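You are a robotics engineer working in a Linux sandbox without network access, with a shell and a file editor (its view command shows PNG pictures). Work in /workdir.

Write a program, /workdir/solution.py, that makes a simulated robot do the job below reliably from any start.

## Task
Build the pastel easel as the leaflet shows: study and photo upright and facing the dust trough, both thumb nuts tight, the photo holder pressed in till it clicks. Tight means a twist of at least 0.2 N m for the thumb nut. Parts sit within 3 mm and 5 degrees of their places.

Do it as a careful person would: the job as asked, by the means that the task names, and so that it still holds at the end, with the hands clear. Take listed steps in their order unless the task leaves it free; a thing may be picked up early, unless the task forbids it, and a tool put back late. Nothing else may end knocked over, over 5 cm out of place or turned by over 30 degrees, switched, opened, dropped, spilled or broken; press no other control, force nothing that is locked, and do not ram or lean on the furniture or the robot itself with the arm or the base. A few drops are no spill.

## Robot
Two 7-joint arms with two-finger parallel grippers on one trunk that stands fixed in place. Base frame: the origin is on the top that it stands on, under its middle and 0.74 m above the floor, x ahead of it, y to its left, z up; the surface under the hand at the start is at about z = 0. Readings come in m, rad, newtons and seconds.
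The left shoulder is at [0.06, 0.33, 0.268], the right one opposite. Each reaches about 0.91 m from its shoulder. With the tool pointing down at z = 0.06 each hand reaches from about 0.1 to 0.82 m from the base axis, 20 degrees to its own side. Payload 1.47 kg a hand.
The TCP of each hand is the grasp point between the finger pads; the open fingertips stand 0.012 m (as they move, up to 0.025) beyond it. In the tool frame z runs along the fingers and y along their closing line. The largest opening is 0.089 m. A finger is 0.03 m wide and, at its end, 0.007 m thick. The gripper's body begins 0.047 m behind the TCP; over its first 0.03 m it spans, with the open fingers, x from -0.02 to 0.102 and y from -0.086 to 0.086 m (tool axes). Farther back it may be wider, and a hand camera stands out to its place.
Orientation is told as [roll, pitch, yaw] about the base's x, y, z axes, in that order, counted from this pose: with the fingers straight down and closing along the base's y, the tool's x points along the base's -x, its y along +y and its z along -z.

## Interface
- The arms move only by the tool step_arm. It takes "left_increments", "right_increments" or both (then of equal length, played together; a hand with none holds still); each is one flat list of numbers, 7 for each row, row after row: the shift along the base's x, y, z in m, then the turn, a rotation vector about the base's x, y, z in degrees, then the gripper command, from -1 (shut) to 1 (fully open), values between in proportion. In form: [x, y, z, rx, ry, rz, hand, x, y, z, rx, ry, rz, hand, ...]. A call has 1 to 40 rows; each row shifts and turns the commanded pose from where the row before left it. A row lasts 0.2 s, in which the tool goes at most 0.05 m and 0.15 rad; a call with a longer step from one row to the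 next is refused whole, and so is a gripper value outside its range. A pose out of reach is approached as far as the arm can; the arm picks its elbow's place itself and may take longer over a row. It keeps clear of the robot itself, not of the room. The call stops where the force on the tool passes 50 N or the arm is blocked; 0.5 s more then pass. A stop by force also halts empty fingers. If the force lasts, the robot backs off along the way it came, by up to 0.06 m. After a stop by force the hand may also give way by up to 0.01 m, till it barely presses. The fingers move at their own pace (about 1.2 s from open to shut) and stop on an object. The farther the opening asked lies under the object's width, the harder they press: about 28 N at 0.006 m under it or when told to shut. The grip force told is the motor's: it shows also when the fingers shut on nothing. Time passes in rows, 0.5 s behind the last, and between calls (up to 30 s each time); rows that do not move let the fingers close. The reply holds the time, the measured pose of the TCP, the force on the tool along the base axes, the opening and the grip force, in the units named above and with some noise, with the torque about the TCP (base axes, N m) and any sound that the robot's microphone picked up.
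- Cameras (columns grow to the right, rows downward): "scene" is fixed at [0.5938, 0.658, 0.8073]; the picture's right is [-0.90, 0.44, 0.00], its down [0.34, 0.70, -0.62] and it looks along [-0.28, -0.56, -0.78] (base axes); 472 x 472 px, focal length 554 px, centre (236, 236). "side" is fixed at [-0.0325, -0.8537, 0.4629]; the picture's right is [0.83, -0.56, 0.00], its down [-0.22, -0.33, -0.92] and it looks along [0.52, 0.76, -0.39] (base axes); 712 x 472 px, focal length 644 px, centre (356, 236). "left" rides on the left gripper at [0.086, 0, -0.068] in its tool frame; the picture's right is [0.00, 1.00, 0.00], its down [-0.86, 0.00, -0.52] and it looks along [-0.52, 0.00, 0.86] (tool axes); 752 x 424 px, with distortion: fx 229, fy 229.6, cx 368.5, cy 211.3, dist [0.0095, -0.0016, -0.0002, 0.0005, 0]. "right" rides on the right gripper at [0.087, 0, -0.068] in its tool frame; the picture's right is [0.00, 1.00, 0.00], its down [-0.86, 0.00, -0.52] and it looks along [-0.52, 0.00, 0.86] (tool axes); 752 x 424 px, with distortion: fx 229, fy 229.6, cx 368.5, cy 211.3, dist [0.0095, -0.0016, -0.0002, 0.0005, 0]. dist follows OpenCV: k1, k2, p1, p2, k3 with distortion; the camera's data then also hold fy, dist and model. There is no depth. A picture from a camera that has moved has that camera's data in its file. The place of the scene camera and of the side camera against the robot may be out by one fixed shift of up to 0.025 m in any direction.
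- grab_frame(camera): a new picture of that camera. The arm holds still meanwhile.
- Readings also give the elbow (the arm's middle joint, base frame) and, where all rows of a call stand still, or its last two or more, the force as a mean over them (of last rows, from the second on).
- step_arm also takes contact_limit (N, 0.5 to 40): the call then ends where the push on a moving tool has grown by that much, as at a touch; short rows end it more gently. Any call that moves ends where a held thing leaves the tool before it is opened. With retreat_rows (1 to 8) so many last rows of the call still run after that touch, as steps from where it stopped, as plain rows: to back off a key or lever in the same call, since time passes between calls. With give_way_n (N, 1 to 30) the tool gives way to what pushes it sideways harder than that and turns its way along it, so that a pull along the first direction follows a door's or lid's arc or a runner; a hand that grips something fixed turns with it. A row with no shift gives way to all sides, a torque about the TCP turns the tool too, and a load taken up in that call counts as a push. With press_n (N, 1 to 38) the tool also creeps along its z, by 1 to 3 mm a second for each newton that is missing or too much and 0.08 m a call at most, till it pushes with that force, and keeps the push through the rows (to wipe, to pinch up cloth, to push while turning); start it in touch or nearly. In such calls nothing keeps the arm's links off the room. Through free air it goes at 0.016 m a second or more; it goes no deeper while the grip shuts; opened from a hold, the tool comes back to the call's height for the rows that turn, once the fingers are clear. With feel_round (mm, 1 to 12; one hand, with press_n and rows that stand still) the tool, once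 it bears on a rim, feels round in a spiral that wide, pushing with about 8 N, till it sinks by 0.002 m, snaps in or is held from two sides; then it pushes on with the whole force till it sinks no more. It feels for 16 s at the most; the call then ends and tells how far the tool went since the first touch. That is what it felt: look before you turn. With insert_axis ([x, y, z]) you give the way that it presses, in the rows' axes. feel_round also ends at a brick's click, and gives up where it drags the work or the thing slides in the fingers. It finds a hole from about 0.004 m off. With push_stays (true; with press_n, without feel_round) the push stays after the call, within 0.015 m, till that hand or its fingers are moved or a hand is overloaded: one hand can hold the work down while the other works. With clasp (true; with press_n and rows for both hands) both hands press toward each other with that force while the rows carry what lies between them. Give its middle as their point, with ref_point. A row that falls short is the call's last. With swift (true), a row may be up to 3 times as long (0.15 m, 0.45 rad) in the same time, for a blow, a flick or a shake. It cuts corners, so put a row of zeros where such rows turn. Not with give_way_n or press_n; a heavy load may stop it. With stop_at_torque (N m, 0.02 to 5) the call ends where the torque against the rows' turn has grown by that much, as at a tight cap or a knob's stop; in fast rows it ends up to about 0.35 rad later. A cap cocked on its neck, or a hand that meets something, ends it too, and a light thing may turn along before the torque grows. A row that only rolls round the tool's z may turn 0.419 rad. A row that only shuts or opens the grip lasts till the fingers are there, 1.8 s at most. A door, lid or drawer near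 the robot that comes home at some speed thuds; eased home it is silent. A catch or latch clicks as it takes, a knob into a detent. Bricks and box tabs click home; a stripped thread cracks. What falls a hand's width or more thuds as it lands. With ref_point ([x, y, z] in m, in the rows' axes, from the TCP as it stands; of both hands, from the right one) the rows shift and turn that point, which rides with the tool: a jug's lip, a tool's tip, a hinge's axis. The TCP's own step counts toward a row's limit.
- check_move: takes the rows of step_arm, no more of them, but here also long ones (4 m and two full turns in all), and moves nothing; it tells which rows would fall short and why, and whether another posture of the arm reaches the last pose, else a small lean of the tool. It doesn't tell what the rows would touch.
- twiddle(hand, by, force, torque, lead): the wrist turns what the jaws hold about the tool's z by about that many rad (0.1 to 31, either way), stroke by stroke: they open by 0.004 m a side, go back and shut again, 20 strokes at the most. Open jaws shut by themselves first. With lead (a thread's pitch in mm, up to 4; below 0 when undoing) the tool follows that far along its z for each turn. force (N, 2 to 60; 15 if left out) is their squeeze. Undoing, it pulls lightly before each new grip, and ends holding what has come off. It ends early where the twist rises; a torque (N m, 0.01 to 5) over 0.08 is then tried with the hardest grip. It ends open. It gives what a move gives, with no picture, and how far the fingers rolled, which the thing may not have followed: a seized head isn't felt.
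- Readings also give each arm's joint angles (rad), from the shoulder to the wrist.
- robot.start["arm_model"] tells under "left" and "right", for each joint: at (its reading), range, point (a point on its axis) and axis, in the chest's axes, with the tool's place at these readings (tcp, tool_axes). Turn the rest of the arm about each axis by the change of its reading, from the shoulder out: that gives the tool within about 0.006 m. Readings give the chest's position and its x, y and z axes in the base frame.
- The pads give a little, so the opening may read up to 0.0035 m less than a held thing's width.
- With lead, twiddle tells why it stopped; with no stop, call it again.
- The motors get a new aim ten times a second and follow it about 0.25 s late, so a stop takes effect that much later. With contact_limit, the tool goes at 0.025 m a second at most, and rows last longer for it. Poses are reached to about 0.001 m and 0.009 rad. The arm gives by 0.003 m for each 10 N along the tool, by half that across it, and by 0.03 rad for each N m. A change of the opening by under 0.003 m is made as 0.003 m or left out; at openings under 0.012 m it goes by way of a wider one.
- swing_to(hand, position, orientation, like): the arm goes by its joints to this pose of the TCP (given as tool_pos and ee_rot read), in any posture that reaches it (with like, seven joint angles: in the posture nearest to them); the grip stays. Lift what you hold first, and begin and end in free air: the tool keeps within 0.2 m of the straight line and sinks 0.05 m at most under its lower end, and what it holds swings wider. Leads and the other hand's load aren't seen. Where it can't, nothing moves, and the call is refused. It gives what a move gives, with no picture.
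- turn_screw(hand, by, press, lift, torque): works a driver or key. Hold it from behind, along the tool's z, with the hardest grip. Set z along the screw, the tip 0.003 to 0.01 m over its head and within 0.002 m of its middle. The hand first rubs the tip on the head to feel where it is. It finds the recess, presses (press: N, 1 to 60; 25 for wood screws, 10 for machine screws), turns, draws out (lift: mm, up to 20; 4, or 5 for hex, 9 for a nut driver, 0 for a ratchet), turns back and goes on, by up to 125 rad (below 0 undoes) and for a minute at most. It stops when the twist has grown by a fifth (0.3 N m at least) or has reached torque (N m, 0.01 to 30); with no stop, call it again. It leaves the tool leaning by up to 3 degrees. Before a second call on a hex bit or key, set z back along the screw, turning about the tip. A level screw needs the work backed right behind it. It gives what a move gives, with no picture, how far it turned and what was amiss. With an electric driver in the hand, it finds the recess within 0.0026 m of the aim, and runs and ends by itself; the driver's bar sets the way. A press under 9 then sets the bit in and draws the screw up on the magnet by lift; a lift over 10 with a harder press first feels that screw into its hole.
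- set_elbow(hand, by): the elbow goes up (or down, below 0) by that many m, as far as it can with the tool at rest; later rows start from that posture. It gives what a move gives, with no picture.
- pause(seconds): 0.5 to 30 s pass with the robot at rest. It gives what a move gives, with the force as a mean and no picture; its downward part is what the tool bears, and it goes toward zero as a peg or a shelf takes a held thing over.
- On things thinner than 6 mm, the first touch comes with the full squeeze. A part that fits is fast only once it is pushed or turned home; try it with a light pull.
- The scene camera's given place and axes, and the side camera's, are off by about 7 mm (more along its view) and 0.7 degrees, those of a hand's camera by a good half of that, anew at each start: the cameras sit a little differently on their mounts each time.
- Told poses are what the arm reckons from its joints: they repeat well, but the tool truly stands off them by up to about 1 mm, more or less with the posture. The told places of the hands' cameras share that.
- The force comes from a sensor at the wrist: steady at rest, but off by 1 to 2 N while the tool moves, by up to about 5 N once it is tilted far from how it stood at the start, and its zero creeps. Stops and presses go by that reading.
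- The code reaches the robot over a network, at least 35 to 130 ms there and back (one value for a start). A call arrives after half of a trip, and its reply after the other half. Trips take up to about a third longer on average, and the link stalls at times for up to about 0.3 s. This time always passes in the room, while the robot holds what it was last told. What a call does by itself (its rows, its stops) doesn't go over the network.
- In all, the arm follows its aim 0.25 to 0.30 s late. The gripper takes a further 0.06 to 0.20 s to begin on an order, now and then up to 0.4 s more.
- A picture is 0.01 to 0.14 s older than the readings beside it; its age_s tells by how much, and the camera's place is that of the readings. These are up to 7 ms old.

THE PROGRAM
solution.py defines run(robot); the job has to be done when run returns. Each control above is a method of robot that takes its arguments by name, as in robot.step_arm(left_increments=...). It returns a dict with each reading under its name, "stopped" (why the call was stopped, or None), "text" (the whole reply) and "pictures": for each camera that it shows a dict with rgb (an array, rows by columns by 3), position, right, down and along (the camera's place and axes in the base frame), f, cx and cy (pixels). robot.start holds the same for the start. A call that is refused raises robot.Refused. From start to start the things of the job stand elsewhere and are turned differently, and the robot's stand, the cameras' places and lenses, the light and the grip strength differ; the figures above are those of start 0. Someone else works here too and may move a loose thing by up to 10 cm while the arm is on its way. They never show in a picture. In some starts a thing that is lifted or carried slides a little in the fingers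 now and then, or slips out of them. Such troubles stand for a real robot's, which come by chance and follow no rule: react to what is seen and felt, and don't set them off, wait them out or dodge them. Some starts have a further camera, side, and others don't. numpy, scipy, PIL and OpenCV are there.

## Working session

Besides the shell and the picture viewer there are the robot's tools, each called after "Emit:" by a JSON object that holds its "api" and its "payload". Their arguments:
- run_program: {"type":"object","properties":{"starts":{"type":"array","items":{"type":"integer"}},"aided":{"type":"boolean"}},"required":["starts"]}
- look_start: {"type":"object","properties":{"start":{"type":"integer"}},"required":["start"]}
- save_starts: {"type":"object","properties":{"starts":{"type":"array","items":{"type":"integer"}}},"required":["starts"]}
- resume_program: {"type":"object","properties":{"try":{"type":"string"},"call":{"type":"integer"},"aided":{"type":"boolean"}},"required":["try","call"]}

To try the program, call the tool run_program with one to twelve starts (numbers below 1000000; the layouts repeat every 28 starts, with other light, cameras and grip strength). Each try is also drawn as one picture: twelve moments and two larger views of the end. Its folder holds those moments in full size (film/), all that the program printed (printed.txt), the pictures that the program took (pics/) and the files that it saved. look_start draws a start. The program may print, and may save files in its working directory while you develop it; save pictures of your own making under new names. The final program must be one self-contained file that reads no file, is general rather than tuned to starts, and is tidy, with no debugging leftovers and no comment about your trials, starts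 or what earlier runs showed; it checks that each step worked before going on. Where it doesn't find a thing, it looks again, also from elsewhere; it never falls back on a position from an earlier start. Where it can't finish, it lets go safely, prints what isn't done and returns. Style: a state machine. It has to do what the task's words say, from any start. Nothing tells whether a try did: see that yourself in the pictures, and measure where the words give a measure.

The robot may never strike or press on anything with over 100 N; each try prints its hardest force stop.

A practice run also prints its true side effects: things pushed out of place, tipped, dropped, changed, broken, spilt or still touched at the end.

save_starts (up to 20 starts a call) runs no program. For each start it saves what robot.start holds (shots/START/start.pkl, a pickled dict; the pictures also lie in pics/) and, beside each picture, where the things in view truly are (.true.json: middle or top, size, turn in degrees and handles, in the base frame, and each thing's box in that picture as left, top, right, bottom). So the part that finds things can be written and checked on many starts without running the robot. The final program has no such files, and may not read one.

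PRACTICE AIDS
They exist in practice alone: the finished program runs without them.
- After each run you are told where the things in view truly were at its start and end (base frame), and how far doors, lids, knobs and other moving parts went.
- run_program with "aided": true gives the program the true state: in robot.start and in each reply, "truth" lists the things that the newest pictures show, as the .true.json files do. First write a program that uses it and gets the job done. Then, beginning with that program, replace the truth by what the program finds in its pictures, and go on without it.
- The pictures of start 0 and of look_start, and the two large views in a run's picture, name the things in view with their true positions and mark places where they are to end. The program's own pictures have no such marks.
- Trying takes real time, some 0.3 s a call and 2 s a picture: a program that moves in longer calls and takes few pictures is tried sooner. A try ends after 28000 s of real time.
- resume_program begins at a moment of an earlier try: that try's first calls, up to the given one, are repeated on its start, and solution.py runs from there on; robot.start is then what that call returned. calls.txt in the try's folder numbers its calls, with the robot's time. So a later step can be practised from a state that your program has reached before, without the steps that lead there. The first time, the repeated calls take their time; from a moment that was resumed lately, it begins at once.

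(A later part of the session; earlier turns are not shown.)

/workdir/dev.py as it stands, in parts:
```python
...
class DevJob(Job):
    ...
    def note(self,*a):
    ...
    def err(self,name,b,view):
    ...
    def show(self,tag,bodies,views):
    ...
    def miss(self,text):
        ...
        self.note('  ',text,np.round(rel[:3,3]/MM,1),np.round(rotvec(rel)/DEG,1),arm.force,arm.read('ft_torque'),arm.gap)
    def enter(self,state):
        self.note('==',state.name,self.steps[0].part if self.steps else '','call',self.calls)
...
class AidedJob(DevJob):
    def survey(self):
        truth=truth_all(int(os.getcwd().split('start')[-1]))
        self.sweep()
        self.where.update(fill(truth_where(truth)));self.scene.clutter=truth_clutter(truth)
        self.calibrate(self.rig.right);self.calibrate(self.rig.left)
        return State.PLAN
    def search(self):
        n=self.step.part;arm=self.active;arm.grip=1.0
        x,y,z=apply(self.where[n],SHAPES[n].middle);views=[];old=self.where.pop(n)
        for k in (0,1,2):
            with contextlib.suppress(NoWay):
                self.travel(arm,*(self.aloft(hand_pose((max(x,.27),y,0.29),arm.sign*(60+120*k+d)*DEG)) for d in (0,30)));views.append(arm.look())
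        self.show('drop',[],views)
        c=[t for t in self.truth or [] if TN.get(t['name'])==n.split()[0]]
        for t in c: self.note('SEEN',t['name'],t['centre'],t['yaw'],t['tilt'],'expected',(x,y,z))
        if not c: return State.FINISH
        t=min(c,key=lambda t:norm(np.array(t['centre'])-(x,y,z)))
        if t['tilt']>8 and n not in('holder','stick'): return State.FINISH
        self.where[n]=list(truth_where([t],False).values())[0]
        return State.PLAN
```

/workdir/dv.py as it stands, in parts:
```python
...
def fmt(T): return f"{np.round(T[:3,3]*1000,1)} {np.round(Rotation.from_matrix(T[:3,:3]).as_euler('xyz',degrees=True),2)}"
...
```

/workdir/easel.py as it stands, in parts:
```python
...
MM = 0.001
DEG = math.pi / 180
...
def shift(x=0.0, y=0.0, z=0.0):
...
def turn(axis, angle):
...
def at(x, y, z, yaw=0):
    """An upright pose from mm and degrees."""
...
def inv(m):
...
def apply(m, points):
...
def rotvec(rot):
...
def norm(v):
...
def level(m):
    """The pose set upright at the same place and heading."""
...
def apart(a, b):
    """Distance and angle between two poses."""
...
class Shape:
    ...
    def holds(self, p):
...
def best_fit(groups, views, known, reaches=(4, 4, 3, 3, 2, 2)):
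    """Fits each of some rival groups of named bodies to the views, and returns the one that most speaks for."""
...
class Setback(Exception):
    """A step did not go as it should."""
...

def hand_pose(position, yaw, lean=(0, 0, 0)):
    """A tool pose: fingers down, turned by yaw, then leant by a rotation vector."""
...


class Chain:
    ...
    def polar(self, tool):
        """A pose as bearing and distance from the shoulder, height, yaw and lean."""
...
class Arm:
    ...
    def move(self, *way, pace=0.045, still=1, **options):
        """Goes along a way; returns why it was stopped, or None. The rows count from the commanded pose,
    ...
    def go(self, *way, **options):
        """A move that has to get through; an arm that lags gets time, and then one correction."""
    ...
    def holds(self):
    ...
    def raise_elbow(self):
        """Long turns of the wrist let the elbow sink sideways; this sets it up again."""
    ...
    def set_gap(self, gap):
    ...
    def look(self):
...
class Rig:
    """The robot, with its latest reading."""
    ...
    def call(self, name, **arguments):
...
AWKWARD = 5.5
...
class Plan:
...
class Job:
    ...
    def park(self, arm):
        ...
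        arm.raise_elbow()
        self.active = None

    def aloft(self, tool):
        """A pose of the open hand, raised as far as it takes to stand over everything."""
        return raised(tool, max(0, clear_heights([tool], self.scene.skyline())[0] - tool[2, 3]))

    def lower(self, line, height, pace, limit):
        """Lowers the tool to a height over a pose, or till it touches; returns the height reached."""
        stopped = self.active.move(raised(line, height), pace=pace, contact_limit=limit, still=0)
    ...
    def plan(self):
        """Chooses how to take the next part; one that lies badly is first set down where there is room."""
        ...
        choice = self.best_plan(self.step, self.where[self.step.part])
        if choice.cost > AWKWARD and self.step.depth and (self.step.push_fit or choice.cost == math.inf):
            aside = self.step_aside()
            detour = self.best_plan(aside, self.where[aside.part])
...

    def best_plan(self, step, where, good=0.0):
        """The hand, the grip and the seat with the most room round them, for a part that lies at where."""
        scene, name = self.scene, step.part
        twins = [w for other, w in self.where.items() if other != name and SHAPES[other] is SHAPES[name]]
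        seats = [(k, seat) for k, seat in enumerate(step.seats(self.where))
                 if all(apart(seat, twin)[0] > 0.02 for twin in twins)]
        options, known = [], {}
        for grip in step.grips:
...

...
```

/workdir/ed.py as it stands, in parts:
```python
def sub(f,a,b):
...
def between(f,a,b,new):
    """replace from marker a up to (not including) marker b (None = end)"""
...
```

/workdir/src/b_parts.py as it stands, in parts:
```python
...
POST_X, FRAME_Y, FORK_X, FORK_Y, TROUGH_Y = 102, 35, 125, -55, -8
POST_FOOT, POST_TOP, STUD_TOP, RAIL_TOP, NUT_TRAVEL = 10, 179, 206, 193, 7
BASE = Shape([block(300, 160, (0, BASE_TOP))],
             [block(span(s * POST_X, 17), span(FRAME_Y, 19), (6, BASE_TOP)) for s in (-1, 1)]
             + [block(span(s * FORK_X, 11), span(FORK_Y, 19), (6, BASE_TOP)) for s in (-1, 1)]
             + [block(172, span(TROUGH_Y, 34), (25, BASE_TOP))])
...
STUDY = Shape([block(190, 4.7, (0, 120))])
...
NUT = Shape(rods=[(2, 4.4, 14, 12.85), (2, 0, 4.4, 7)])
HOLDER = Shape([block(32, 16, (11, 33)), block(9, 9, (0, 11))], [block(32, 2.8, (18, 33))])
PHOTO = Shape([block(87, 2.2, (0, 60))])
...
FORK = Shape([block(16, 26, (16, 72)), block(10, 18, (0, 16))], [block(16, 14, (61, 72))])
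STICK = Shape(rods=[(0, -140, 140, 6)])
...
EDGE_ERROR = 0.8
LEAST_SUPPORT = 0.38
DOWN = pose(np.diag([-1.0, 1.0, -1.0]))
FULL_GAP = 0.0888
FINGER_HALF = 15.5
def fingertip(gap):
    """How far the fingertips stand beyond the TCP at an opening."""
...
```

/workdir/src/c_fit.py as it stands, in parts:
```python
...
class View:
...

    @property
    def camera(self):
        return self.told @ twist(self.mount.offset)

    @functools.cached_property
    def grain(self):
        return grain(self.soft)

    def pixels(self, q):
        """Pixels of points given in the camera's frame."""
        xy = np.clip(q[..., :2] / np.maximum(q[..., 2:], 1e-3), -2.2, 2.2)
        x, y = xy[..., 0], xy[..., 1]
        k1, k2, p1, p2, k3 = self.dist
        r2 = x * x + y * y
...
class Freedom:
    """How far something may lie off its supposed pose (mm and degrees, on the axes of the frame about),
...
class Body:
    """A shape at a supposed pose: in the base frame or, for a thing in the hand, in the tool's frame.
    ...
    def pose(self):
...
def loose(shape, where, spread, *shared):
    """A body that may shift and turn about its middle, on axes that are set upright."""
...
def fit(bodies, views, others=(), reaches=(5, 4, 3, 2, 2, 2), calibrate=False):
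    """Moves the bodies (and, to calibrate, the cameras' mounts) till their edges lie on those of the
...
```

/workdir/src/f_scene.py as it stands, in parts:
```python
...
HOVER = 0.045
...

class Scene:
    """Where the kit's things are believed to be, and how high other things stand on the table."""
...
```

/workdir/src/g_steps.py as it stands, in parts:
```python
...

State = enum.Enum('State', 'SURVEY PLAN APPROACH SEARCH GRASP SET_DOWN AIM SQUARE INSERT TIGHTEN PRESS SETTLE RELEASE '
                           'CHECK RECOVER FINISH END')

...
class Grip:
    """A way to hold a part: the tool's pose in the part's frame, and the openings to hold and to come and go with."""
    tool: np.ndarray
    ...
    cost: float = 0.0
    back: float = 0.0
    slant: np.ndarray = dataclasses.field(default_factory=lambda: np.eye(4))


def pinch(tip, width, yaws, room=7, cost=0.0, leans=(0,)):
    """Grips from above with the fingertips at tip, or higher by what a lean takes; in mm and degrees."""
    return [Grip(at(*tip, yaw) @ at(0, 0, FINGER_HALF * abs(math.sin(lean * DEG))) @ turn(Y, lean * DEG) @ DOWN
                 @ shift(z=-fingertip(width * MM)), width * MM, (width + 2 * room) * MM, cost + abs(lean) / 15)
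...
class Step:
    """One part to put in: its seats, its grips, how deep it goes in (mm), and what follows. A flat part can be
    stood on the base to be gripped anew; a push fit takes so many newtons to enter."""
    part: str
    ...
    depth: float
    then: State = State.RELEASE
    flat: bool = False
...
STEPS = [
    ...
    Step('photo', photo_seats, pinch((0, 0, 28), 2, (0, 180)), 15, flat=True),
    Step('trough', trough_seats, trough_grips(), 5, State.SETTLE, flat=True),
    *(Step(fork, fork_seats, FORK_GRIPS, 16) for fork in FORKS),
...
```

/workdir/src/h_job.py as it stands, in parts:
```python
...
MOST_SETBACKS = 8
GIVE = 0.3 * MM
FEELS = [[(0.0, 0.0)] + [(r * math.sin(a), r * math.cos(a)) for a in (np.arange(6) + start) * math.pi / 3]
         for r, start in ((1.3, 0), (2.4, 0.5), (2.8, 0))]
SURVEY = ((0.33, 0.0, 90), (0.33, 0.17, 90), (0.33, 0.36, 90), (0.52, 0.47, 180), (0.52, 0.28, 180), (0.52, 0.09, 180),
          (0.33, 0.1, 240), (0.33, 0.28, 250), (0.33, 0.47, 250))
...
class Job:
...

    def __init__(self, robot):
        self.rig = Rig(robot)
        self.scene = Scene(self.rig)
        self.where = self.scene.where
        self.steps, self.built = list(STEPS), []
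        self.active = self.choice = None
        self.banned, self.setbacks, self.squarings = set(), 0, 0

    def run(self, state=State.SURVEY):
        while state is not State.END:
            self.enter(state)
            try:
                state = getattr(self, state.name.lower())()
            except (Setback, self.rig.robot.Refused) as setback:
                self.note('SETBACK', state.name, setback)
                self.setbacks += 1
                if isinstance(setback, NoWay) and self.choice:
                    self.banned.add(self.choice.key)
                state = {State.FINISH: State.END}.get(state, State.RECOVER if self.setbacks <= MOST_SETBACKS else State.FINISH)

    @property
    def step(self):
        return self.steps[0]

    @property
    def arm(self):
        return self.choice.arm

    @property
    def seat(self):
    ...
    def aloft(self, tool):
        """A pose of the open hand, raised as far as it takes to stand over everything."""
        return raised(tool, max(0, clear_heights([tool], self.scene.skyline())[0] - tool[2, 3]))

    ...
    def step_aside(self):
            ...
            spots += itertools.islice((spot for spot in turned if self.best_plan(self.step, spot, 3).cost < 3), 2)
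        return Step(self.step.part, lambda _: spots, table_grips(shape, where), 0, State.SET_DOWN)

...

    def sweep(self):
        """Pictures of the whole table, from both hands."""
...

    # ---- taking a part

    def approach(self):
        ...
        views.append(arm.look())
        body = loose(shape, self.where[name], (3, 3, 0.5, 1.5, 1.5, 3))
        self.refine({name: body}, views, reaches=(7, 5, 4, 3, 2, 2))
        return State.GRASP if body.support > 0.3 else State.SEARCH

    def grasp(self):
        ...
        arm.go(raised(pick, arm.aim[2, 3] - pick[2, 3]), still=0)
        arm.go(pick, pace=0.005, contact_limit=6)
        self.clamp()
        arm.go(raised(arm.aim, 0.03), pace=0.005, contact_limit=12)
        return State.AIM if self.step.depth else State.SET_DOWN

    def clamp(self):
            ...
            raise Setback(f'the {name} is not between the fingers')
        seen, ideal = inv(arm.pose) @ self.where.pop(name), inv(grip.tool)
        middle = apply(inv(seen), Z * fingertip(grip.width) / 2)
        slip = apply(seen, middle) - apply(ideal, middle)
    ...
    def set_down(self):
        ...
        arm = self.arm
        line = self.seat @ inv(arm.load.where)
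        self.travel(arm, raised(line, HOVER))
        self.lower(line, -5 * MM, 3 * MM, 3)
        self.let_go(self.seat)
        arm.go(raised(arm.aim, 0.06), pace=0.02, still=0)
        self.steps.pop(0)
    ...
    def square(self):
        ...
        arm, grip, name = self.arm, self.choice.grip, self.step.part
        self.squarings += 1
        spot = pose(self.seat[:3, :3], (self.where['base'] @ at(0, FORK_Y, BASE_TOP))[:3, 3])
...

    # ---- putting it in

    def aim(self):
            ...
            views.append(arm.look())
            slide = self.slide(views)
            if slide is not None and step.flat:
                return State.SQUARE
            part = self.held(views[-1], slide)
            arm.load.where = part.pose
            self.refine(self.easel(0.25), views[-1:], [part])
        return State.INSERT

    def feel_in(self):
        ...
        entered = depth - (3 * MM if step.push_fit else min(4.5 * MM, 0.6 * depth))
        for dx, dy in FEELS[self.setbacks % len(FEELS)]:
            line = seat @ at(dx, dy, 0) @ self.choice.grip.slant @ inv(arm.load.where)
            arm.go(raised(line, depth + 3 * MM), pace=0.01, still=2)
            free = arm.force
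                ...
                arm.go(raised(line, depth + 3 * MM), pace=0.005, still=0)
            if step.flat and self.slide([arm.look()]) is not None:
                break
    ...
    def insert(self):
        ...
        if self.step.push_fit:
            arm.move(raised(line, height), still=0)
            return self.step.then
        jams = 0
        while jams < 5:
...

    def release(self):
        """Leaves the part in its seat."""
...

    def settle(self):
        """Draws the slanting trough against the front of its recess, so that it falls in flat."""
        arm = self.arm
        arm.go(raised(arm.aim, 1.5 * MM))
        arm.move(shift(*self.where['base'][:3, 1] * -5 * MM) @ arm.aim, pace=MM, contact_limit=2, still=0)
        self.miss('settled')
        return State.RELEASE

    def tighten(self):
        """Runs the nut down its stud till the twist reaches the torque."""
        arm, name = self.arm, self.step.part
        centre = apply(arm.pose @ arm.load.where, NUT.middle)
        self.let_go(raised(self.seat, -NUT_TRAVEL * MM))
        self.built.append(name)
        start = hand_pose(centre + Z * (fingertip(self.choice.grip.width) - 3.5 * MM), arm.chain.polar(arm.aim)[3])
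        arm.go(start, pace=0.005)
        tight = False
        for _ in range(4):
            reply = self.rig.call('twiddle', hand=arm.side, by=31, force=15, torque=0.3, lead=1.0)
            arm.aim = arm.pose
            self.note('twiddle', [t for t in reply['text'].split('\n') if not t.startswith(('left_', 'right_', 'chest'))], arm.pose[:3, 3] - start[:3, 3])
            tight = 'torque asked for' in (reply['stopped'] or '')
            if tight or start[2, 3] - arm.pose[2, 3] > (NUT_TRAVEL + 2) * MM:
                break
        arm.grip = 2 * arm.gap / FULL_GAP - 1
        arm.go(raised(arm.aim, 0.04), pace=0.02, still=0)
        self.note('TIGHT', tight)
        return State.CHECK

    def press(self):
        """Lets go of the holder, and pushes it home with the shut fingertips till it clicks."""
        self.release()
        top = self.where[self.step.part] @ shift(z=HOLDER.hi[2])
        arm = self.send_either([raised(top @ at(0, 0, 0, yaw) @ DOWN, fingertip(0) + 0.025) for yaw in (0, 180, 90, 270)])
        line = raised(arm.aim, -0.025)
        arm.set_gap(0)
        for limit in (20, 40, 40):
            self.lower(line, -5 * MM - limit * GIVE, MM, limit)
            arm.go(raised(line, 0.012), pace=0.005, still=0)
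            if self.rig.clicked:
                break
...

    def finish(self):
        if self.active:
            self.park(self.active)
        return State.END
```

View /workdir/start0/pics/000_scene.png

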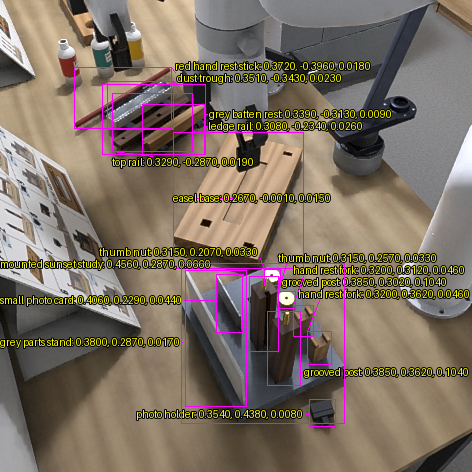

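```bash
cd /workdir && cat > supstat.py <<'E'
import sys,glob,re,collections,numpy as np
S=collections.defaultdict(list)
for r in sys.argv[1:]:
  for f in glob.glob(f'runs/{r}_start*/log.txt'):
    st=part=None
    for l in open(f):
        m=re.search(r'== (\w+) ([a-z]+)',l)
        if m: st,part=m.groups()
        m=re.match(r'\s+ ([a-z]+)( \d)?\s+sup ([\d.]+)',l)
        if m and (m[1]==part and st in('APPROACH','CHECK') and not m[2] or m[1]=='base' and st=='AIM' or m[1]==part and st in('APPROACH','CHECK')): S[st,part].append(float(m[3]))
for k in sorted(S): v=np.sort(S[k]);print(k,len(v),v[:4],np.median(v))
E
python supstat.py 015 018; cat lg; cat dv.py | head -60
```

```text
('AIM', 'fork') 42 [0. 0. 0. 0.] 0.65
('AIM', 'holder') 24 [0. 0. 0. 0.] 0.6
('AIM', 'ledge') 34 [0.81 0.83 0.84 0.84] 0.88
('AIM', 'nut') 16 [0.59 0.66 0.69 0.7 ] 0.825
('AIM', 'photo') 18 [0.8  0.82 0.83 0.83] 0.87
('AIM', 'post') 70 [0.73 0.73 0.74 0.76] 0.855
('AIM', 'rail') 34 [0.79 0.82 0.82 0.82] 0.89
('AIM', 'stick') 16 [0.   0.13 0.2  0.24] 0.265
('AIM', 'study') 32 [0.77 0.77 0.77 0.78] 0.85
('AIM', 'trough') 18 [0.79 0.79 0.81 0.82] 0.86
('APPROACH', 'fork') 16 [0.71 0.72 0.73 0.73] 0.76
('APPROACH', 'holder') 22 [0.25 0.34 0.57 0.73] 0.84
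('APPROACH', 'ledge') 17 [0.71 0.72 0.79 0.8 ] 0.82
('APPROACH', 'nut') 8 [0.77 0.78 0.81 0.81] 0.81
('APPROACH', 'photo') 10 [0.56 0.8  0.82 0.83] 0.85
('APPROACH', 'post') 35 [0.77 0.78 0.78 0.81] 0.85
('APPROACH', 'rail') 16 [0.76 0.81 0.81 0.82] 0.87
('APPROACH', 'stick') 7 [0.78 0.78 0.79 0.81] 0.81
('APPROACH', 'study') 16 [0.38 0.39 0.42 0.43] 0.49
('APPROACH', 'trough') 9 [0.77 0.77 0.78 0.8 ] 0.82
('CHECK', 'fork') 22 [0.27 0.31 0.4  0.41] 0.635
('CHECK', 'holder') 9 [0.69 0.74 0.81 0.81] 0.82
('CHECK', 'ledge') 16 [0.77 0.77 0.82 0.82] 0.865
('CHECK', 'nut') 12 [0.32 0.43 0.62 0.67] 0.755
('CHECK', 'photo') 9 [0.7  0.8  0.81 0.81] 0.84
('CHECK', 'post') 51 [0.66 0.66 0.72 0.72] 0.81
('CHECK', 'rail') 16 [0.7  0.76 0.78 0.78] 0.815
('CHECK', 'stick') 2 [0.   0.13] 0.065
('CHECK', 'study') 16 [0.55 0.58 0.74 0.84] 0.915
('CHECK', 'trough') 9 [0. 0. 0. 0.] 0.85
#!/bin/bash
# lg RUN START [from-pattern] 
sed -n "/${3:-.}/,\$p" runs/$1_start$2/log.txt | sed 's/the force on the tool changed by as much as was asked; the commanded pose now lies on the row.s line, as far along as the tool got/TOUCH/' | grep -v '^left_\|^right_\|^chest\|^time_s\|down None\|up None' | cut -c1-220
from easel import *
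from vis import load,gam,up,sheet,rect
from devlib import rpy2R
NOM=shift(0.0867,0,-0.068)@turn(Y,-31.13*DEG)@turn(Z,90*DEG)
def mkview(f,mounts,hand=None):
    d=load(f);pic=d['pic'];rd=d['read']
    if 'left_tool_pos' not in rd:
        v=View(pic,mounts[hand]);v.tool=v.told@inv(NOM);v.fingers=finger_shape(89);return v
    hand=hand or d['hand'] or min(('left','right'),key=lambda h:norm(np.array(rd[h+'_tool_pos'])-pic['position']))
    return View(pic,mounts[hand],pose(rpy2R(rd[hand+'_ee_rot']),rd[hand+'_tool_pos']),rd[hand+'_finger_gap'])
def draw(view,bodies,others=(),s=2,crop=None,g=0.7):
    im=gam(up(view.rgb[:,:,::-1].astype(np.uint8),s),g)
    alluv=[]
    for b in bodies:
        p,n,dk=visible_edges(b,view,list(bodies)+list(others))
        if len(p)<3: continue
        uv=view.project(apply(b.world(view),p));alluv.append(uv)
        m,c=find_edges(view,uv,n,dk,2)
        for (u,v),mm,cc in zip(uv,m,c):
            col=(0,255,0) if abs(mm)<0.6 and cc>0.4 else (0,255,255) if cc>0.4 and abs(mm)<1.2 else (0,0,255)
            cv2.circle(im,(int(round(((u+.5)*s-.5)*16)),int(round(((v+.5)*s-.5)*16))),16,col,-1,cv2.LINE_AA,4)
    if crop and alluv:
        a=np.concatenate(alluv);lo=np.maximum((a.min(0)-crop)*s,0).astype(int);hi=((a.max(0)+crop)*s).astype(int)
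        im=im[lo[1]:hi[1],lo[0]:hi[0]]
    return im[::-1,::-1]
def fmt(T): return f"{np.round(T[:3,3]*1000,1)} {np.round(Rotation.from_matrix(T[:3,:3]).as_euler('xyz',degrees=True),2)}"
def fo(o): return np.round(o/([MM]*3+[DEG]*3),2)
def tune(make,params,body,views,others=(),rounds=3):
    """least squares on shape params"""
    params=dict(params)
    for it in range(rounds):
        body.shape=make(**params); 
        if body.spread is not None: fit([body],views,others,reaches=(3,2,2))
        A=[];b=[];W=[]
        for v in views:
            where=body.world(v);eye=apply(inv(where),v.camera[:3,3])
            p,n,dk=visible_edges(body,v,others)
            if len(p)<3: continue
            o0=body.shape.outline(eye)[:,0]
            idx=np.array([np.abs(o0-x).sum(1).argmin() for x in p])
            uv=v.project(apply(where,p));m,c=find_edges(v,uv,n,dk,3 if it==0 else 2)
            cols=[]
            for k in params:
                for e in (1e-3,-1e-3):
                    o1=make(**{**params,k:params[k]+e}).outline(eye)[:,0] if (k,e,id(v)) else None
                    if len(o1)==len(o0): break
                cols.append(((v.project(apply(where,o1[idx]))-uv)*n).sum(1)/e if len(o1)==len(o0) else np.zeros(len(p)))
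            A.append(np.array(cols).T);b.append(m);W.append(c/(1+(m/0.8)**2))
        A=np.concatenate(A);b=np.concatenate(b);W=np.concatenate(W)
        H=A.T@(A*W[:,None])+np.eye(len(params))*0.1
        d=np.linalg.solve(H,A.T@(W*b))
        for k,x in zip(params,d): params[k]+=x
    body.shape=make(**params)
    return {k:round(float(x),2) for k,x in params.items()}
def loadfit(f):
    tag,bs,where,vs=load(f)[:4]; views=[]
    for rgb,told,focal,centre,dist,off,tool,gap in vs:
        m=Freedom((5,5,5,.6,.6,.6));m.offset=off
        v=View(dict(rgb=rgb,right=told[:3,0],down=told[:3,1],along=told[:3,2],position=told[:3,3],f=focal[0],fy=focal[1],cx=centre[0],cy=centre[1],dist=dist),m,tool,gap)
        views.append(v)
```

```bash
cd /workdir && cp -r src src_bak1 && cat > /tmp/p1.py <<'E'
import sys; sys.path.insert(0,'/workdir')
from ed import *
f='src/c_fit.py'
sub(f,'''    @property
    def evidence(self):''','''    @property
    def seen(self):
        """Whether the last fit found it."""
        return self.support > CLEAR_SUPPORT.get(self.shape, 0.5) and self.tally[:, 1].sum() > 8

    @property
    def gone(self):
        """Whether the last view of the last fit shows that it is not there."""
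        found, visible = self.tally[-1]
        return found < 0.7 * CLEAR_SUPPORT.get(self.shape, 0.5) * (visible - 8)

    @property
    def evidence(self):''')
sub('src/b_parts.py','LEAST_SUPPORT = 0.38\n','LEAST_SUPPORT = 0.38\nCLEAR_SUPPORT = {STUDY: 0.3, NUT: 0.35, PHOTO: 0.4, FORK: 0.45}\n')
f='src/g_steps.py'
sub(f,"""'SURVEY PLAN APPROACH SEARCH GRASP SET_DOWN AIM SQUARE INSERT TIGHTEN PRESS SETTLE RELEASE '
                           'CHECK RECOVER FINISH END')""","""'SURVEY PLAN APPROACH SEARCH GRASP SET_DOWN AIM SQUARE GAUGE INSERT SETTLE RELEASE TIGHTEN '
                           'PRESS CHECK RECOVER FINISH END')""")
sub(f,"""    \"\"\"One part to put in: its seats, its grips, how deep it goes in (mm), and what follows. A flat part can be
    stood on the base to be gripped anew; a push fit takes so many newtons to enter.\"\"\"""","""    \"\"\"One part to put in: its seats, its grips, how deep it goes in (mm), and what follows once it is let go.
    A flat part can be stood on the base to be gripped anew; a push fit takes so many newtons to enter.\"\"\"""")
sub(f,"then: State = State.RELEASE","then: State = State.CHECK")
sub(f,"trough_grips(), 5, State.SETTLE, flat=True","trough_grips(), 5, flat=True")
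sub(f,"""    back: float = 0.0
    slant: np.ndarray = dataclasses.field(default_factory=lambda: np.eye(4))
""","""    back: float = 0.0
    slant: np.ndarray = dataclasses.field(default_factory=lambda: np.eye(4))

    @property
    def slanting(self):
        return self.slant[2, 2] < 1
""")
sub(f,'''    """A way to hold a part: the tool's pose in the part's frame, and the openings to hold and to come and go with."""''',
'''    """A way to hold a part: the tool's pose in the part's frame, the openings to hold and to come and go with,
    how far the hand backs along its fingers to leave, and how the part slants as it is set in."""''')

f='src/h_job.py'
between(f,"FEELS = ","SURVEY = ",'''FEELS = [[(0.0, 0.0)] + [(-r * math.cos(a * DEG), r * math.sin(a * DEG)) for a in angles]
         for r, angles in ((1.3, (0, 180, 60, -60, 120, -120)), (2.4, (30, -30, 90, -90, 150, -150)), (2.8, (0, 60, -60, 180, 120, -120)))]
''')
between(f,"    def __init__(self, robot):","    @property\n    def step(self)",'''    def __init__(self, robot):
        self.rig = Rig(robot)
        self.scene = Scene(self.rig)
        self.where, self.built = self.scene.where, self.scene.riders['base']
        self.steps = list(STEPS)
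        self.active = self.choice = self.origin = None
        self.banned, self.setbacks, self.regrips = set(), [], 0

    def run(self, state=State.SURVEY):
        while state is not State.END:
            self.enter(state)
            try:
                state = getattr(self, state.name.lower())()
            except (Setback, self.rig.robot.Refused) as setback:
                self.note('SETBACK', state.name, setback)
                self.setbacks.append(str(setback))
                if isinstance(setback, NoWay) and self.choice:
                    self.banned.add(self.choice.key)
                hopeful = len(self.setbacks) <= MOST_SETBACKS
                state = State.END if state is State.FINISH else State.RECOVER if hopeful else State.FINISH
        self.report()

    def report(self):
        if self.steps:
            print('Not done:', ', '.join(dict.fromkeys(step.part for step in self.steps)) + '.', 'Last setback:', self.setbacks[-1])
        else:
            print('The easel is built.')

''')
sub(f,'''        """A pose of the open hand, raised as far as it takes to stand over everything."""
        return raised(tool, max(0, clear_heights([tool], self.scene.skyline())[0] - tool[2, 3]))''','''        """A pose of the hand at work, raised as far as it takes to stand over everything."""
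        load = self.active.load if self.active else None
        return raised(tool, max(0, clear_heights([tool], self.scene.skyline(), load)[0] - tool[2, 3]))''')
sub(f,'''        self.choice = None
        if self.active:
            self.active.raise_elbow()
''','''        self.choice = None
        if self.step.part not in self.where:
            return State.SEARCH
        if self.active:
            self.active.raise_elbow()
''')
sub(f,"table_grips(shape, where), 0, State.SET_DOWN)","table_grips(shape, where), 0)")
between(f,"    def sweep(self):","    # ---- taking a part",'''    def survey(self):
        """Finds the kit's things, and whatever else stands on the table."""
        views = self.sweep()
        for name in ('base', 'stand'):
            if not self.locate(name, views):
                raise Setback(f'the {name} is not to be seen')
        self.scene.map_clutter(views)
        for arm in reversed(self.rig.arms):
            self.calibrate(arm)
        for name in ('stand', *BATTENS, 'rest', 'holder'):
            self.locate(name, views)
        self.scene.map_clutter(views)
        self.surveyed, self.setbacks = True, []
        return State.PLAN

    def sweep(self):
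        """Pictures of the whole table, from both hands; after each setback they look another way."""
        views, aside = [], (0, 20, -20)[len(self.setbacks) % 3]
        for arm in self.rig.arms:
            arm.grip = 1.0
            arm.go(raised(arm.aim, max(0, 0.33 - arm.aim[2, 3])), still=0)
        self.active = self.active or self.rig.right
        for arm in self.rig.arms:
            for x, y, yaw in SURVEY:
                with contextlib.suppress(NoWay):
                    self.travel(arm, self.aloft(hand_pose((x, arm.sign * y, 0.33), arm.sign * (yaw + aside) * DEG)))
                    views.append(arm.look())
        self.show('survey', [], views)
        return views

    def look_round(self, arm, point, height):
        """Pictures of a place from three sides."""
        views, bearing = [], arm.chain.polar(shift(*point))[0]
        for angle in (60, 180, 300):
            for x, aside in itertools.product((point[0], max(point[0], 0.3)), (0, -30, 30)):
                with contextlib.suppress(NoWay):
                    self.travel(arm, self.aloft(hand_pose((x, point[1], height), bearing + arm.sign * (angle + aside) * DEG)))
                    views.append(arm.look())
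                    break
        return views

    def calibrate(self, arm):
        """Finds how the hand's camera sits, from three looks at the base."""
        views = self.look_round(arm, self.where['base'][:3, 3], 0.235)
        body = loose(BASE, self.where['base'], (8, 8, 0.3, 0.05, 0.05, 2))
        fit([body], views, self.scene.bodies(['base']), (14, 14, 12, 10, 8, 6, 5, 4, 3, 2, 2, 2), calibrate=True)
        self.show('cal', [body], views)
        if len(views) < 2 or not body.seen:
            arm.mount.offset = np.zeros(6)
            raise Setback(f'the {arm.side} camera does not show the base')
        self.where['base'] = body.pose

    def locate(self, name, views, guesses=(), **window):
        """Looks for a thing in pictures, and believes in it if they show it clearly."""
        bodies = self.scene.find(name, views, guesses, **window)
        self.found(name, bodies, views)
        if bodies[name].seen:
            self.where.update((other, body.pose) for other, body in bodies.items())
        return bodies[name].seen

    def search(self):
        """Looks for the part, or with the part in hand for the base: first where it was last, then all over the table."""
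        holding = self.active and self.active.load
        name = 'base' if holding else self.step.part
        guesses = [where for where in (self.where.get(name), None if holding else self.origin) if where is not None]
        if guesses and self.active:
            point = apply(guesses[0], SHAPES[name].middle)
            self.active.grip = -1.0 if holding else 1.0
            views = self.look_round(self.active, point, 0.29)
            if views and self.relocate(name, views, guesses, corners=point[:2] + [[-0.2], [0.2]], pitch=2 * MM):
                return State.AIM if holding else State.PLAN
        if not holding:
            views = self.sweep()
            if self.relocate(name, views, guesses):
                self.scene.map_clutter(views)
                return State.PLAN
        raise Setback(f'the {name} is not to be seen')

    def relocate(self, name, views, guesses, **window):
        """Finds a thing anew, after the base and the stand if the pictures show that those have moved."""
        for carrier, riders in self.scene.riders.items():
            bodies = self.scene.assembly(carrier, self.where[carrier], (3, 3, 0.5, 0.1, 0.1, 2), 0.1)
            best_fit([bodies], views, self.scene.bodies(bodies))
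            if bodies[carrier].evidence.sum() < -10 and self.locate(carrier, views, **window) and name in riders:
                return True
        if name != 'base':
            self.scene.take(name)
            guesses = guesses + self.step.seats(self.where)[:4]
        return self.locate(name, views, guesses, **window)

    def refine(self, bodies, views, others=(), reaches=(5, 4, 3, 3, 2, 2)):
        """Fits named bodies to pictures, and believes the result."""
        fit(list(bodies.values()), views, self.scene.bodies(bodies) + list(others), reaches)
        self.show(' '.join(bodies), list(bodies.values()), views)
        self.where.update((name, body.pose) for name, body in bodies.items())
        return bodies

    def easel(self, play):
        return self.scene.assembly('base', self.where['base'], (2, 2, 1, 0.15, 0.15, 1), play)

    def ways_slid(self, views):
        """The ways in which the part may have slid down and turned between the fingers: as amounts,
        as its poses in the hand, and how well the pictures suit each."""
        load, down = self.arm.load, -views[-1].tool[2, :3]
        shape, tip = SHAPES[load.name], fingertip(load.width)
        pads = shift(z=tip / 2) @ turn(Y, math.atan2(down[0], down[2]))
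        deep = min(45, (tip - apply(load.taken, shape.coarse)[:, 2].min()) / MM)
        amounts, moves = slides(pads, np.arange(-2.4, 2.5, 0.8), np.arange(-1.6, deep, 0.8), np.arange(-20, 20.1, 0.5))
        scores = np.mean([scan(Body(shape, load.taken, held=True), view, moves @ load.taken) for view in views], 0)
        return amounts, moves @ load.taken, scores - 0.004 * amounts[:, 0] ** 2 - 0.002 * np.abs(amounts[:, 2])

    def has_slid(self, views):
        """Whether the pictures show clearly that the part has slid; it takes more each time."""
        amounts, _, scores = self.ways_slid(views)
        gain = scores.max() - scores[(np.abs(amounts[:, 1:]) < (1.7, 1.1)).all(1)].max()
        self.note('   slide', amounts[scores.argmax()], f'gain {gain:.2f} of {scores.max():.2f}', 'SLID' * int(gain > 0.07 * (1 + self.regrips)))
        return gain > 0.07 * (1 + self.regrips)

    def held(self, view):
        """The part in the hand, fitted to a picture."""
        load = self.arm.load
        play = Freedom((0.5, 0.3, 0.4, 0.2, 0.25, 0.2), shift(z=fingertip(load.width) / 2))
        part = Body(SHAPES[load.name], load.taken, play, held=True)
        fit([part], [view], reaches=(3, 3, 2, 2))
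        self.show(load.name, [part], [view])
        return part

''')
sub(f,'''        body = loose(shape, self.where[name], (3, 3, 0.5, 1.5, 1.5, 3))
        self.refine({name: body}, views, reaches=(7, 5, 4, 3, 2, 2))
        return State.GRASP if body.support > 0.3 else State.SEARCH
''','''        spread = (3, 3, 1.5, 2.5, 2, 3) if name in BATTENS else (3, 3, 0.5, 1.5, 1.5, 3)
        body = self.refine({name: loose(shape, self.where[name], spread)}, views, reaches=(7, 5, 4, 3, 2, 2))[name]
        if body.gone or not body.seen:
            raise Setback(f'the {name} is not where it was')
        if name in BATTENS:
            self.where[name] = unrolled(body.pose, shape)
        return State.GRASP
''')
sub(f,'''        seen, ideal = inv(arm.pose) @ self.where.pop(name), inv(grip.tool)
''','''        seen, ideal = inv(arm.pose) @ self.scene.take(name), inv(grip.tool)
''')
sub(f,'''        arm.go(pick, pace=0.005, contact_limit=6)
        self.clamp()
''','''        arm.go(pick, pace=0.005, contact_limit=6)
        self.origin = self.where[name]
        self.clamp()
''')
sub(f,'''        line = self.seat @ inv(arm.load.where)
        self.travel(arm, raised(line, HOVER))
        self.lower(line, -5 * MM, 3 * MM, 3)
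''','''        line = self.seat @ inv(arm.load.where)
        self.travel(arm, raised(line, HOVER))
        if self.lower(line, -5 * MM, 3 * MM, 3) > 0.015:
            raise Setback(f'there is no room for the {self.step.part}')
''')
sub(f,"self.squarings += 1","self.regrips += 1")
sub(f,'''    # ---- putting it in
''','''    def gauge(self):
        """Touches a part that has slid down beside its seat, to feel how far it has, and sees how it has turned."""
        arm, load = self.arm, self.arm.load
        self.regrips += 1
        line = raised(self.seat, self.step.depth * MM) @ inv(load.taken) @ shift(y=7 * MM)
        self.travel(arm, raised(line, HOVER))
        felt = self.lower(line, -4 * MM, 1.5 * MM, 2) + 2 * GIVE
        arm.go(raised(line, felt + 0.008), pace=0.005, still=2)
        _, poses, scores = self.ways_slid([arm.look()])
        depths = [apply(line @ where, SHAPES[load.name].coarse[::3])[:, 2].min() for where in (load.taken, *poses)]
        load.where = load.taken = poses[(scores - 0.05 * ((depths[0] - np.array(depths[1:]) - felt) / MM) ** 2).argmax()]
        self.note('   gauged', round(felt / MM, 1), _[(scores - 0.05 * ((depths[0] - np.array(depths[1:]) - felt) / MM) ** 2).argmax()])
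        return State.AIM

    def regrip(self):
        return State.SQUARE if self.step.flat else State.GAUGE

    # ---- putting it in
''')
sub(f,'''            slide = self.slide(views)
            if slide is not None and step.flat:
                return State.SQUARE
            part = self.held(views[-1], slide)
            arm.load.where = part.pose
            self.refine(self.easel(0.25), views[-1:], [part])
''','''            if self.has_slid(views):
                return self.regrip()
            part = self.held(views[-1])
            arm.load.where = part.pose
            if self.refine(self.easel(0.25), views[-1:], [part])['base'].gone:
                self.setbacks.append('the base is not where it was')
                return State.SEARCH
''')
sub(f,'''        for dx, dy in FEELS[self.setbacks % len(FEELS)]:
            line = seat @ at(dx, dy, 0) @ self.choice.grip.slant @ inv(arm.load.where)
''','''        aimed = seat @ self.choice.grip.slant @ inv(arm.load.where)
        for dx, dy in FEELS[len(self.setbacks) % len(FEELS)]:
            line = shift(*level(aimed)[:3, :2] @ (dx * MM, dy * MM)) @ aimed
''')
sub(f,"if step.flat and self.slide([arm.look()]) is not None:","if step.flat and self.has_slid([arm.look()]):")
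sub(f,'''            arm.move(raised(line, height), still=0)
            return self.step.then''','''            arm.move(raised(line, height), still=0)
            return State.RELEASE''')
sub(f,'''                return self.step.then
            if height > goal''','''                return State.SETTLE if self.choice.grip.slanting else State.RELEASE
            if height > goal''')
between(f,"    def release(self):","@@END@@" if 0 else "    def finish(self):",'''    def settle(self):
        """Draws the slanting trough against the front of its recess, so that it falls in flat."""
        arm = self.arm
        arm.go(raised(arm.aim, 1.5 * MM))
        arm.move(shift(*self.where['base'][:3, 1] * -5 * MM) @ arm.aim, pace=MM, contact_limit=2, still=0)
        self.miss('settled')
        return State.RELEASE

    def release(self):
        """Leaves the part in its seat."""
        self.let_go(self.seat)
        self.built.append(self.step.part)
        self.arm.go(raised(self.arm.aim, 0.01), way_in(self.step, self.choice.grip, self.seat)[0], pace=0.02, still=0)
        return self.step.then

    def tighten(self):
        """Runs the nut down its stud till the twist reaches the torque."""
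        arm, name, grip = self.arm, self.step.part, self.choice.grip
        middle = apply(self.where[name], NUT.middle) + Z * (fingertip(grip.width) - 3.5 * MM)
        start = hand_pose(middle, arm.chain.polar(self.seat @ grip.tool)[3])
        arm.set_gap(grip.opening)
        self.travel(arm, raised(start, 0.03))
        arm.go(start, pace=0.005, contact_limit=6)
        left = self.where[name][2, 3] - self.seat[2, 3] + NUT_TRAVEL * MM
        for _ in range(4):
            reply = self.rig.call('twiddle', hand=arm.side, by=31, force=15, torque=NUT_TORQUE, lead=NUT_LEAD)
            self.note('twiddle', [t for t in reply['text'].split('\\n') if not t.startswith(('left_', 'right_', 'chest'))], arm.pose[:3, 3] - start[:3, 3])
            tight, run = 'torque asked for' in (reply['stopped'] or ''), start[2, 3] - arm.pose[2, 3]
            if tight or run > left + 2 * MM:
                break
        self.where[name] = raised(self.where[name], -min(run, left))
        arm.aim, arm.grip = arm.pose, 2 * arm.gap / FULL_GAP - 1
        arm.go(raised(arm.aim, 0.04), pace=0.02, still=0)
        self.note('TIGHT', tight, round(run / MM, 1))
        if not tight or run < left - 3 * MM:
            raise Setback(f'{name} is not tight on the rail')
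        return State.CHECK

    def press(self):
        """Pushes the holder home with the shut fingertips, till it clicks."""
        top = self.where[self.step.part] @ shift(z=HOLDER.hi[2])
        arm = self.send_either([raised(top @ at(0, 0, 0, yaw) @ DOWN, fingertip(0) + 0.025) for yaw in (0, 180, 90, 270)])
        line = raised(arm.aim, -0.025)
        arm.set_gap(0)
        arm.go(raised(line, 0.008), pace=0.005, contact_limit=5, still=0)
        for limit in (15, 26, 38):
            self.lower(line, -5 * MM - limit * GIVE, 0.7 * MM, limit)
            arm.go(raised(line, 0.005), pace=0.005, still=0)
            if self.rig.clicked:
                break
        arm.go(raised(line, 0.025), pace=0.02, still=0)
        self.note('CLICKED', self.rig.clicked)
        if not self.rig.clicked:
            raise Setback('the holder does not click')
        return State.CHECK

    def check(self):
        """Looks at the easel from above, across its frame, and from the other side if the part does not seem in place."""
        name, frame = self.step.part, self.where['base'] @ at(0, FRAME_Y, 320)
        place = raised(self.seat, -NUT_TRAVEL * MM * (name in NUTS))
        for arm in self.rig.arms:
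            arm.grip = 1.0
        for yaws in ((90, 270), (45, 135, 225, 315)):
            arm = self.send_either([self.aloft(frame @ at(0, 0, 0, yaw) @ DOWN) for yaw in yaws])
            body = self.refine(self.easel(1.0), [arm.look()])[name]
            self.checked(name, body, place)
            if body.seen and norm(apply(body.pose, body.shape.middle) - apply(place, body.shape.middle)) < 3 * MM:
                return self.next_step()
        self.built.remove(name)
        raise Setback(f'the {name} is not in its place')

    def next_step(self):
        self.steps.pop(0)
        self.banned, self.setbacks, self.regrips, self.choice, self.origin = set(), [], 0, None, None
        return State.PLAN if self.steps else State.FINISH

    # ---- setbacks, and the end

    def recover(self):
        """Gets clear of things, and takes the step up again: with the part if it is still held, else by looking for it."""
        arm = self.active
        if arm and arm.holds():
            arm.go(raised(arm.aim, max(0, way_in(self.step, self.choice.grip, self.seat)[0][2, 3] - arm.aim[2, 3])),
                   pace=0.005, contact_limit=15)
            if self.step.depth:
                return self.regrip()
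            self.choice.seat = (self.choice.seat + 1) % len(self.step.seats(self.where))
            return State.SET_DOWN
        if arm and arm.load:
            self.where[arm.load.name] = arm.pose @ arm.load.where
            arm.load = None
        if arm:
            arm.set_gap(max(arm.gap, self.choice.grip.opening if self.choice else FULL_GAP))
            arm.go(raised(arm.aim, 0.03), pace=0.005, still=0)
        if not self.surveyed:
            return State.SURVEY
        if not self.step.depth:
            self.steps.pop(0)
        return self.step.then if self.step.part in self.built else State.SEARCH

''')
sub(f,'''    def finish(self):
        if self.active:
            self.park(self.active)
        return State.END''','''    def finish(self):
        """Puts a part that is still held back where it was taken from, and takes the hand away."""
        arm = self.active
        if arm and arm.holds():
            line = self.origin @ inv(arm.load.where)
            with contextlib.suppress(Setback):
                self.travel(arm, raised(line, HOVER))
            self.lower(arm.aim, -arm.aim[2, 3], 3 * MM, 4)
            arm.set_gap(arm.gap + 0.012)
            arm.go(raised(arm.aim, 0.06), pace=0.02)
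        if arm:
            arm.load = None
            self.park(arm)
        return State.END


def run(robot):
    Job(robot).run()''')
sub(f,"        self.steps = list(STEPS)\n","        self.steps, self.surveyed = list(STEPS), False\n")
sub(f,"GIVE = 0.3 * MM\n","GIVE = 0.3 * MM\nNUT_TORQUE, NUT_LEAD = 0.3, 1.0\n")
sub('src/f_scene.py','''class Scene:''','''def unrolled(where, shape):
    """A long shape's pose without a slight roll about its length, which pictures do not show well."""
    roll = math.atan2(where[2, 1], where[2, 2])
    if abs(roll) > 4 * DEG and shape is not STICK:
        return where
    return where @ shift(*shape.middle) @ turn(X, -roll) @ shift(*-shape.middle)


class Scene:''')
E
python /tmp/p1.py && python build.py && python -c "import easel"; cat ed.py; cat st.py
```

```text
def sub(f,a,b):
    f='/workdir/'+f;s=open(f).read(); assert s.count(a)==1,(f,a,s.count(a)); open(f,'w').write(s.replace(a,b))
def between(f,a,b,new):
    """replace from marker a up to (not including) marker b (None = end)"""
    f='/workdir/'+f;s=open(f).read(); assert s.count(a)==1,(f,a,s.count(a))
    i=s.index(a);j=len(s) if b is None else s.index(b,i+1)
    open(f,'w').write(s[:i]+new+s[j:])
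"""load a saved state offline"""
from dev import *
class Fake:
    class Refused(Exception): pass
    def __init__(s,n): s.start=pickle.load(open(f'/workdir/shots/{n%28}/start.pkl','rb'))
def load_state(f):
    n=int(f.split('start')[-1].split('/')[0])
    job=DevJob(Fake(n));job.note=lambda *a:print(*a);job.restore(f)
    return job
```

```bash
cd /workdir && cat > /tmp/p2.py <<'E'
import sys; sys.path.insert(0,'/workdir')
from ed import *
sub('src/e_arm.py','''def hand_pose(''','''class Lost(Setback):
    """A thing is not where it was thought to be."""


def hand_pose(''')
f='src/h_job.py'
sub(f,"self.setbacks.append(str(setback))","self.setbacks.append(setback)")
sub(f,"""                self.setbacks.append('the base is not where it was')
                return State.SEARCH
""","""                raise Lost('the base is not where it was')
""")
sub(f,"""                raise Setback(f'the {name} is not to be seen')
        self.scene.map""","""                raise Lost(f'the {name} is not to be seen')
        self.scene.map""")
sub(f,"raise Setback(f'the {name} is not to be seen')","raise Lost(f'the {name} is not to be seen')")
sub(f,"raise Setback(f'the {name} is not where it was')","raise Lost(f'the {name} is not where it was')")
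sub(f,"raise Setback(f'the {name} is not in its place')","raise Lost(f'the {name} is not in its place')")
sub(f,"""            if self.step.depth:
                return self.regrip()
""","""            if self.step.depth:
                return State.SEARCH if isinstance(self.setbacks[-1], Lost) else self.regrip()
""")
sub(f,"guesses = guesses + self.step.seats(self.where)[:4]","guesses = guesses + [seat for _, seat in self.free_seats(self.step)]")
sub(f,'''    def best_plan(self, step, where, good=0.0):''','''    def free_seats(self, step):
        """The part's seats that no part of its kind sits in, with their numbers."""
        twins = [where for name, where in self.where.items() if name != step.part and SHAPES[name] is SHAPES[step.part]]
        return [(k, seat) for k, seat in enumerate(step.seats(self.where)) if all(apart(seat, twin)[0] > 0.02 for twin in twins)]

    def best_plan(self, step, where, good=0.0):''')
between(f,"        scene, name = self.scene, step.part\n","        options, known = [], {}","        scene, name, seats = self.scene, step.part, self.free_seats(step)\n")
sub(f,"if choice.cost > AWKWARD and self.step.depth and (self.step.push_fit or choice.cost == math.inf):\n",
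"if choice.cost > AWKWARD and self.step.depth and self.asides < 3 and (self.step.push_fit or choice.cost == math.inf):\n")
sub(f,"""        self.steps.pop(0)
        self.banned.clear()
""","""        self.steps.pop(0)
        self.banned.clear()
        self.asides += 1
""")
sub(f,"""        self.active = self.choice = self.origin = None
        self.banned, self.setbacks, self.regrips = set(), [], 0
""","""        self.active = None
        self.begin_step()

    def begin_step(self):
        self.choice = self.origin = None
        self.banned, self.setbacks = set(), []
        self.regrips = self.asides = 0
""")
between(f,"    def next_step(self):","    # ---- setbacks, and the end","")
sub(f,"                return self.next_step()\n","""                self.steps.pop(0)
                self.begin_step()
                return State.PLAN if self.steps else State.FINISH
""")
sub(f,"        self.surveyed, self.setbacks = True, []\n","        self.surveyed = True\n        self.begin_step()\n")
between(f,"        _, poses, scores = self.ways_slid([arm.look()])","        return State.AIM\n\n    def regrip",'''        amounts, poses, scores = self.ways_slid([arm.look()])
        points, rows = SHAPES[load.name].coarse, (line @ poses)[:, 2]
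        sunk = apply(line @ load.taken, points)[:, 2].min() - (rows[:, :3] @ points.T).min(1) - rows[:, 3]
        best = (scores - 0.05 * ((sunk - felt) / MM) ** 2).argmax()
        load.where = load.taken = poses[best]
        self.note('   gauged', round(felt / MM, 1), amounts[best])
''')
f='dev.py'
between(f,"    def enter(self,state):",None,'''    def found(self,name,bodies,views):
        b=bodies[name];self.n+=1
        old,self.truth=self.truth,(list(self.seen.values()) if not self.surveyed else self.truth)
        self.note('  found',name,f'fit {self.n} sup {b.support:.2f} seen {b.seen}',fmt(b.pose),self.err(name,b,views[-1]));self.truth=old
        if self.surveyed:
            self.n-=1;self.show(' '.join(bodies),list(bodies.values()),views)
    def checked(self,name,body,place):
        rel=inv(place)@body.pose
        self.note('CHECK',name,round(body.support,2),np.round(rel[:3,3]/MM,1),np.round(rotvec(rel)/DEG,1))
    def report(self):
        Job.report(self);self.note('REPORT',[s.part for s in self.steps])
    def enter(self,state):
        self.note('==',state.name,self.steps[0].part if self.steps else '','call',self.calls)
        os.makedirs('states',exist_ok=True)
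        c=self.choice;sc=self.scene
        d=dict(state=state.name,steps=[s.part for s in self.steps],choice=c and (c.arm.side,c.grip,c.seat),riders=sc.riders,where=self.where,active=self.active and self.active.side,clutter=sc.clutter,bare=sc.bare,
               arms={a.side:(a.chain,a.mount,a.grip,a.load,a.aim) for a in self.rig.arms},setbacks=[str(s) for s in self.setbacks],origin=self.origin,regrips=self.regrips,calls=self.calls,n=self.n,time=self.rig.reading['time_s'])
        pickle.dump(d,open(f'states/{self.calls:04d}_{state.name}.pkl','wb'))
    def restore(self,f):
        d=pickle.load(open(f,'rb'));sc=self.scene;self.surveyed=True
        self.where.update(d['where']);self.active=d['active'] and getattr(self.rig,d['active']);sc.clutter=d['clutter']
        if 'riders' in d:
            for k in sc.riders: sc.riders[k][:]=d['riders'][k]
            sc.bare=d['bare'];self.origin=d['origin'];self.regrips=d['regrips'];self.setbacks=[Setback(s) for s in d['setbacks']]
        self.steps=[s for s in STEPS if s.part in d['steps']];self.calls=d['calls'];self.n=d['n']
        if d['choice']: self.choice=Plan(getattr(self.rig,d['choice'][0]),*d['choice'][1:])
        for a in self.rig.arms: a.chain,a.mount,a.grip,a.load,a.aim=d['arms'][a.side]
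        return State[d['state']]
def main(robot,resume=None):
    job=DevJob(robot)
    try: job.run(job.restore(resume) if resume else State.SURVEY)
    except Exception:
        job.note('CRASH',traceback.format_exc());raise
''')
E
python /tmp/p2.py && python build.py && cat > solution.py <<'E'
import sys; sys.path.insert(0,'/workdir')
import dev
def run(robot):
    dev.main(robot)
E
python -m pyflakes easel.py 2>/dev/null; python - <<'E'
# offline smoke test of survey logic with recorded views
from sv import *
from st import Fake
V,T=surv(1)
job=DevJob(Fake(1));job.note=lambda *a:print(*a)
job.sweep=lambda:V;job.calibrate=lambda arm:None
job.seen={i:t for i,t in enumerate(T)}
t=time.time();print(job.survey(),time.time()-t)
print(job.plan(),time.time()-t)
job.active=job.rig.left
print(job.relocate('post 1',V,[job.where['post 1']],corners=job.where['post 1'][:2,3]+[[-0.2],[0.2]],pitch=2*MM),time.time()-t)
E
rm -rf fits
```

```text
  found base fit 1 sup 0.78 seen True [312.2  -5.2  -0.2] [ -0.01  -0.02 -30.99] err [-0.1 -0.8 -0.2] yaw 0.0 tilt 0.0/0
  found stand fit 2 sup 0.79 seen True [389.8 283.6   0.4] [  0.04   0.06 -95.14] err [-0.  -1.3 -3.6] yaw -0.1 tilt 0.1/0
  found stand fit 3 sup 0.79 seen True [389.8 283.6   0.4] [  0.04   0.06 -95.14] err [-0.  -1.3 -3.6] yaw -0.1 tilt 0.1/0
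  found stick fit 4 sup 0.76 seen True [ 393.5 -408.4   17.5] [-0.04  0.1  26.49] err [ 0.5  0.3 -0.5] yaw 0.5 tilt 0.1/13
  found trough fit 5 sup 0.70 seen True [ 368.1 -356.8   12. ] [ 0.44 -0.8  26.39] err [-0.1  0.   0. ] yaw 0.4 tilt 0.9/0
  found rail fit 6 sup 0.77 seen True [ 341.2 -303.9   11.6] [-1.16 -0.16 26.42] err [ 0.4 -1.1 -0.4] yaw 0.4 tilt 1.2/0
  found ledge fit 7 sup 0.74 seen True [ 315.7 -252.    11. ] [ 1.27  0.01 26.45] err [ 0.8 -1.5 -1. ] yaw 0.5 tilt 1.3/0
  found rest fit 8 sup 0.72 seen True [ 353.5 -328.8   -0.1] [  0.07   0.06 116.27] err [ 0.6 -0.7 -3.1] yaw 0.3 tilt 0.1/0
  found holder fit 9 sup 0.78 seen True [266.4 459.7   8.8] [90.99 -0.56 72.28] err [ 0.4 -0.   0.5] yaw -0.7 tilt 91.0/90
State.PLAN 23.66130018234253
plan post 1 0.27 left 0 1
State.APPROACH 23.931253910064697
  found post 1 fit 10 sup 0.78 seen True [401.4 357.8   7.3] [ -0.06   0.04 -95.12] 
  fit 10 
       post 1  sup 0.78 n 775  off [ 0.1 -0.   0.8 -0.   0.   0. ] 
True 31.744320154190063
```

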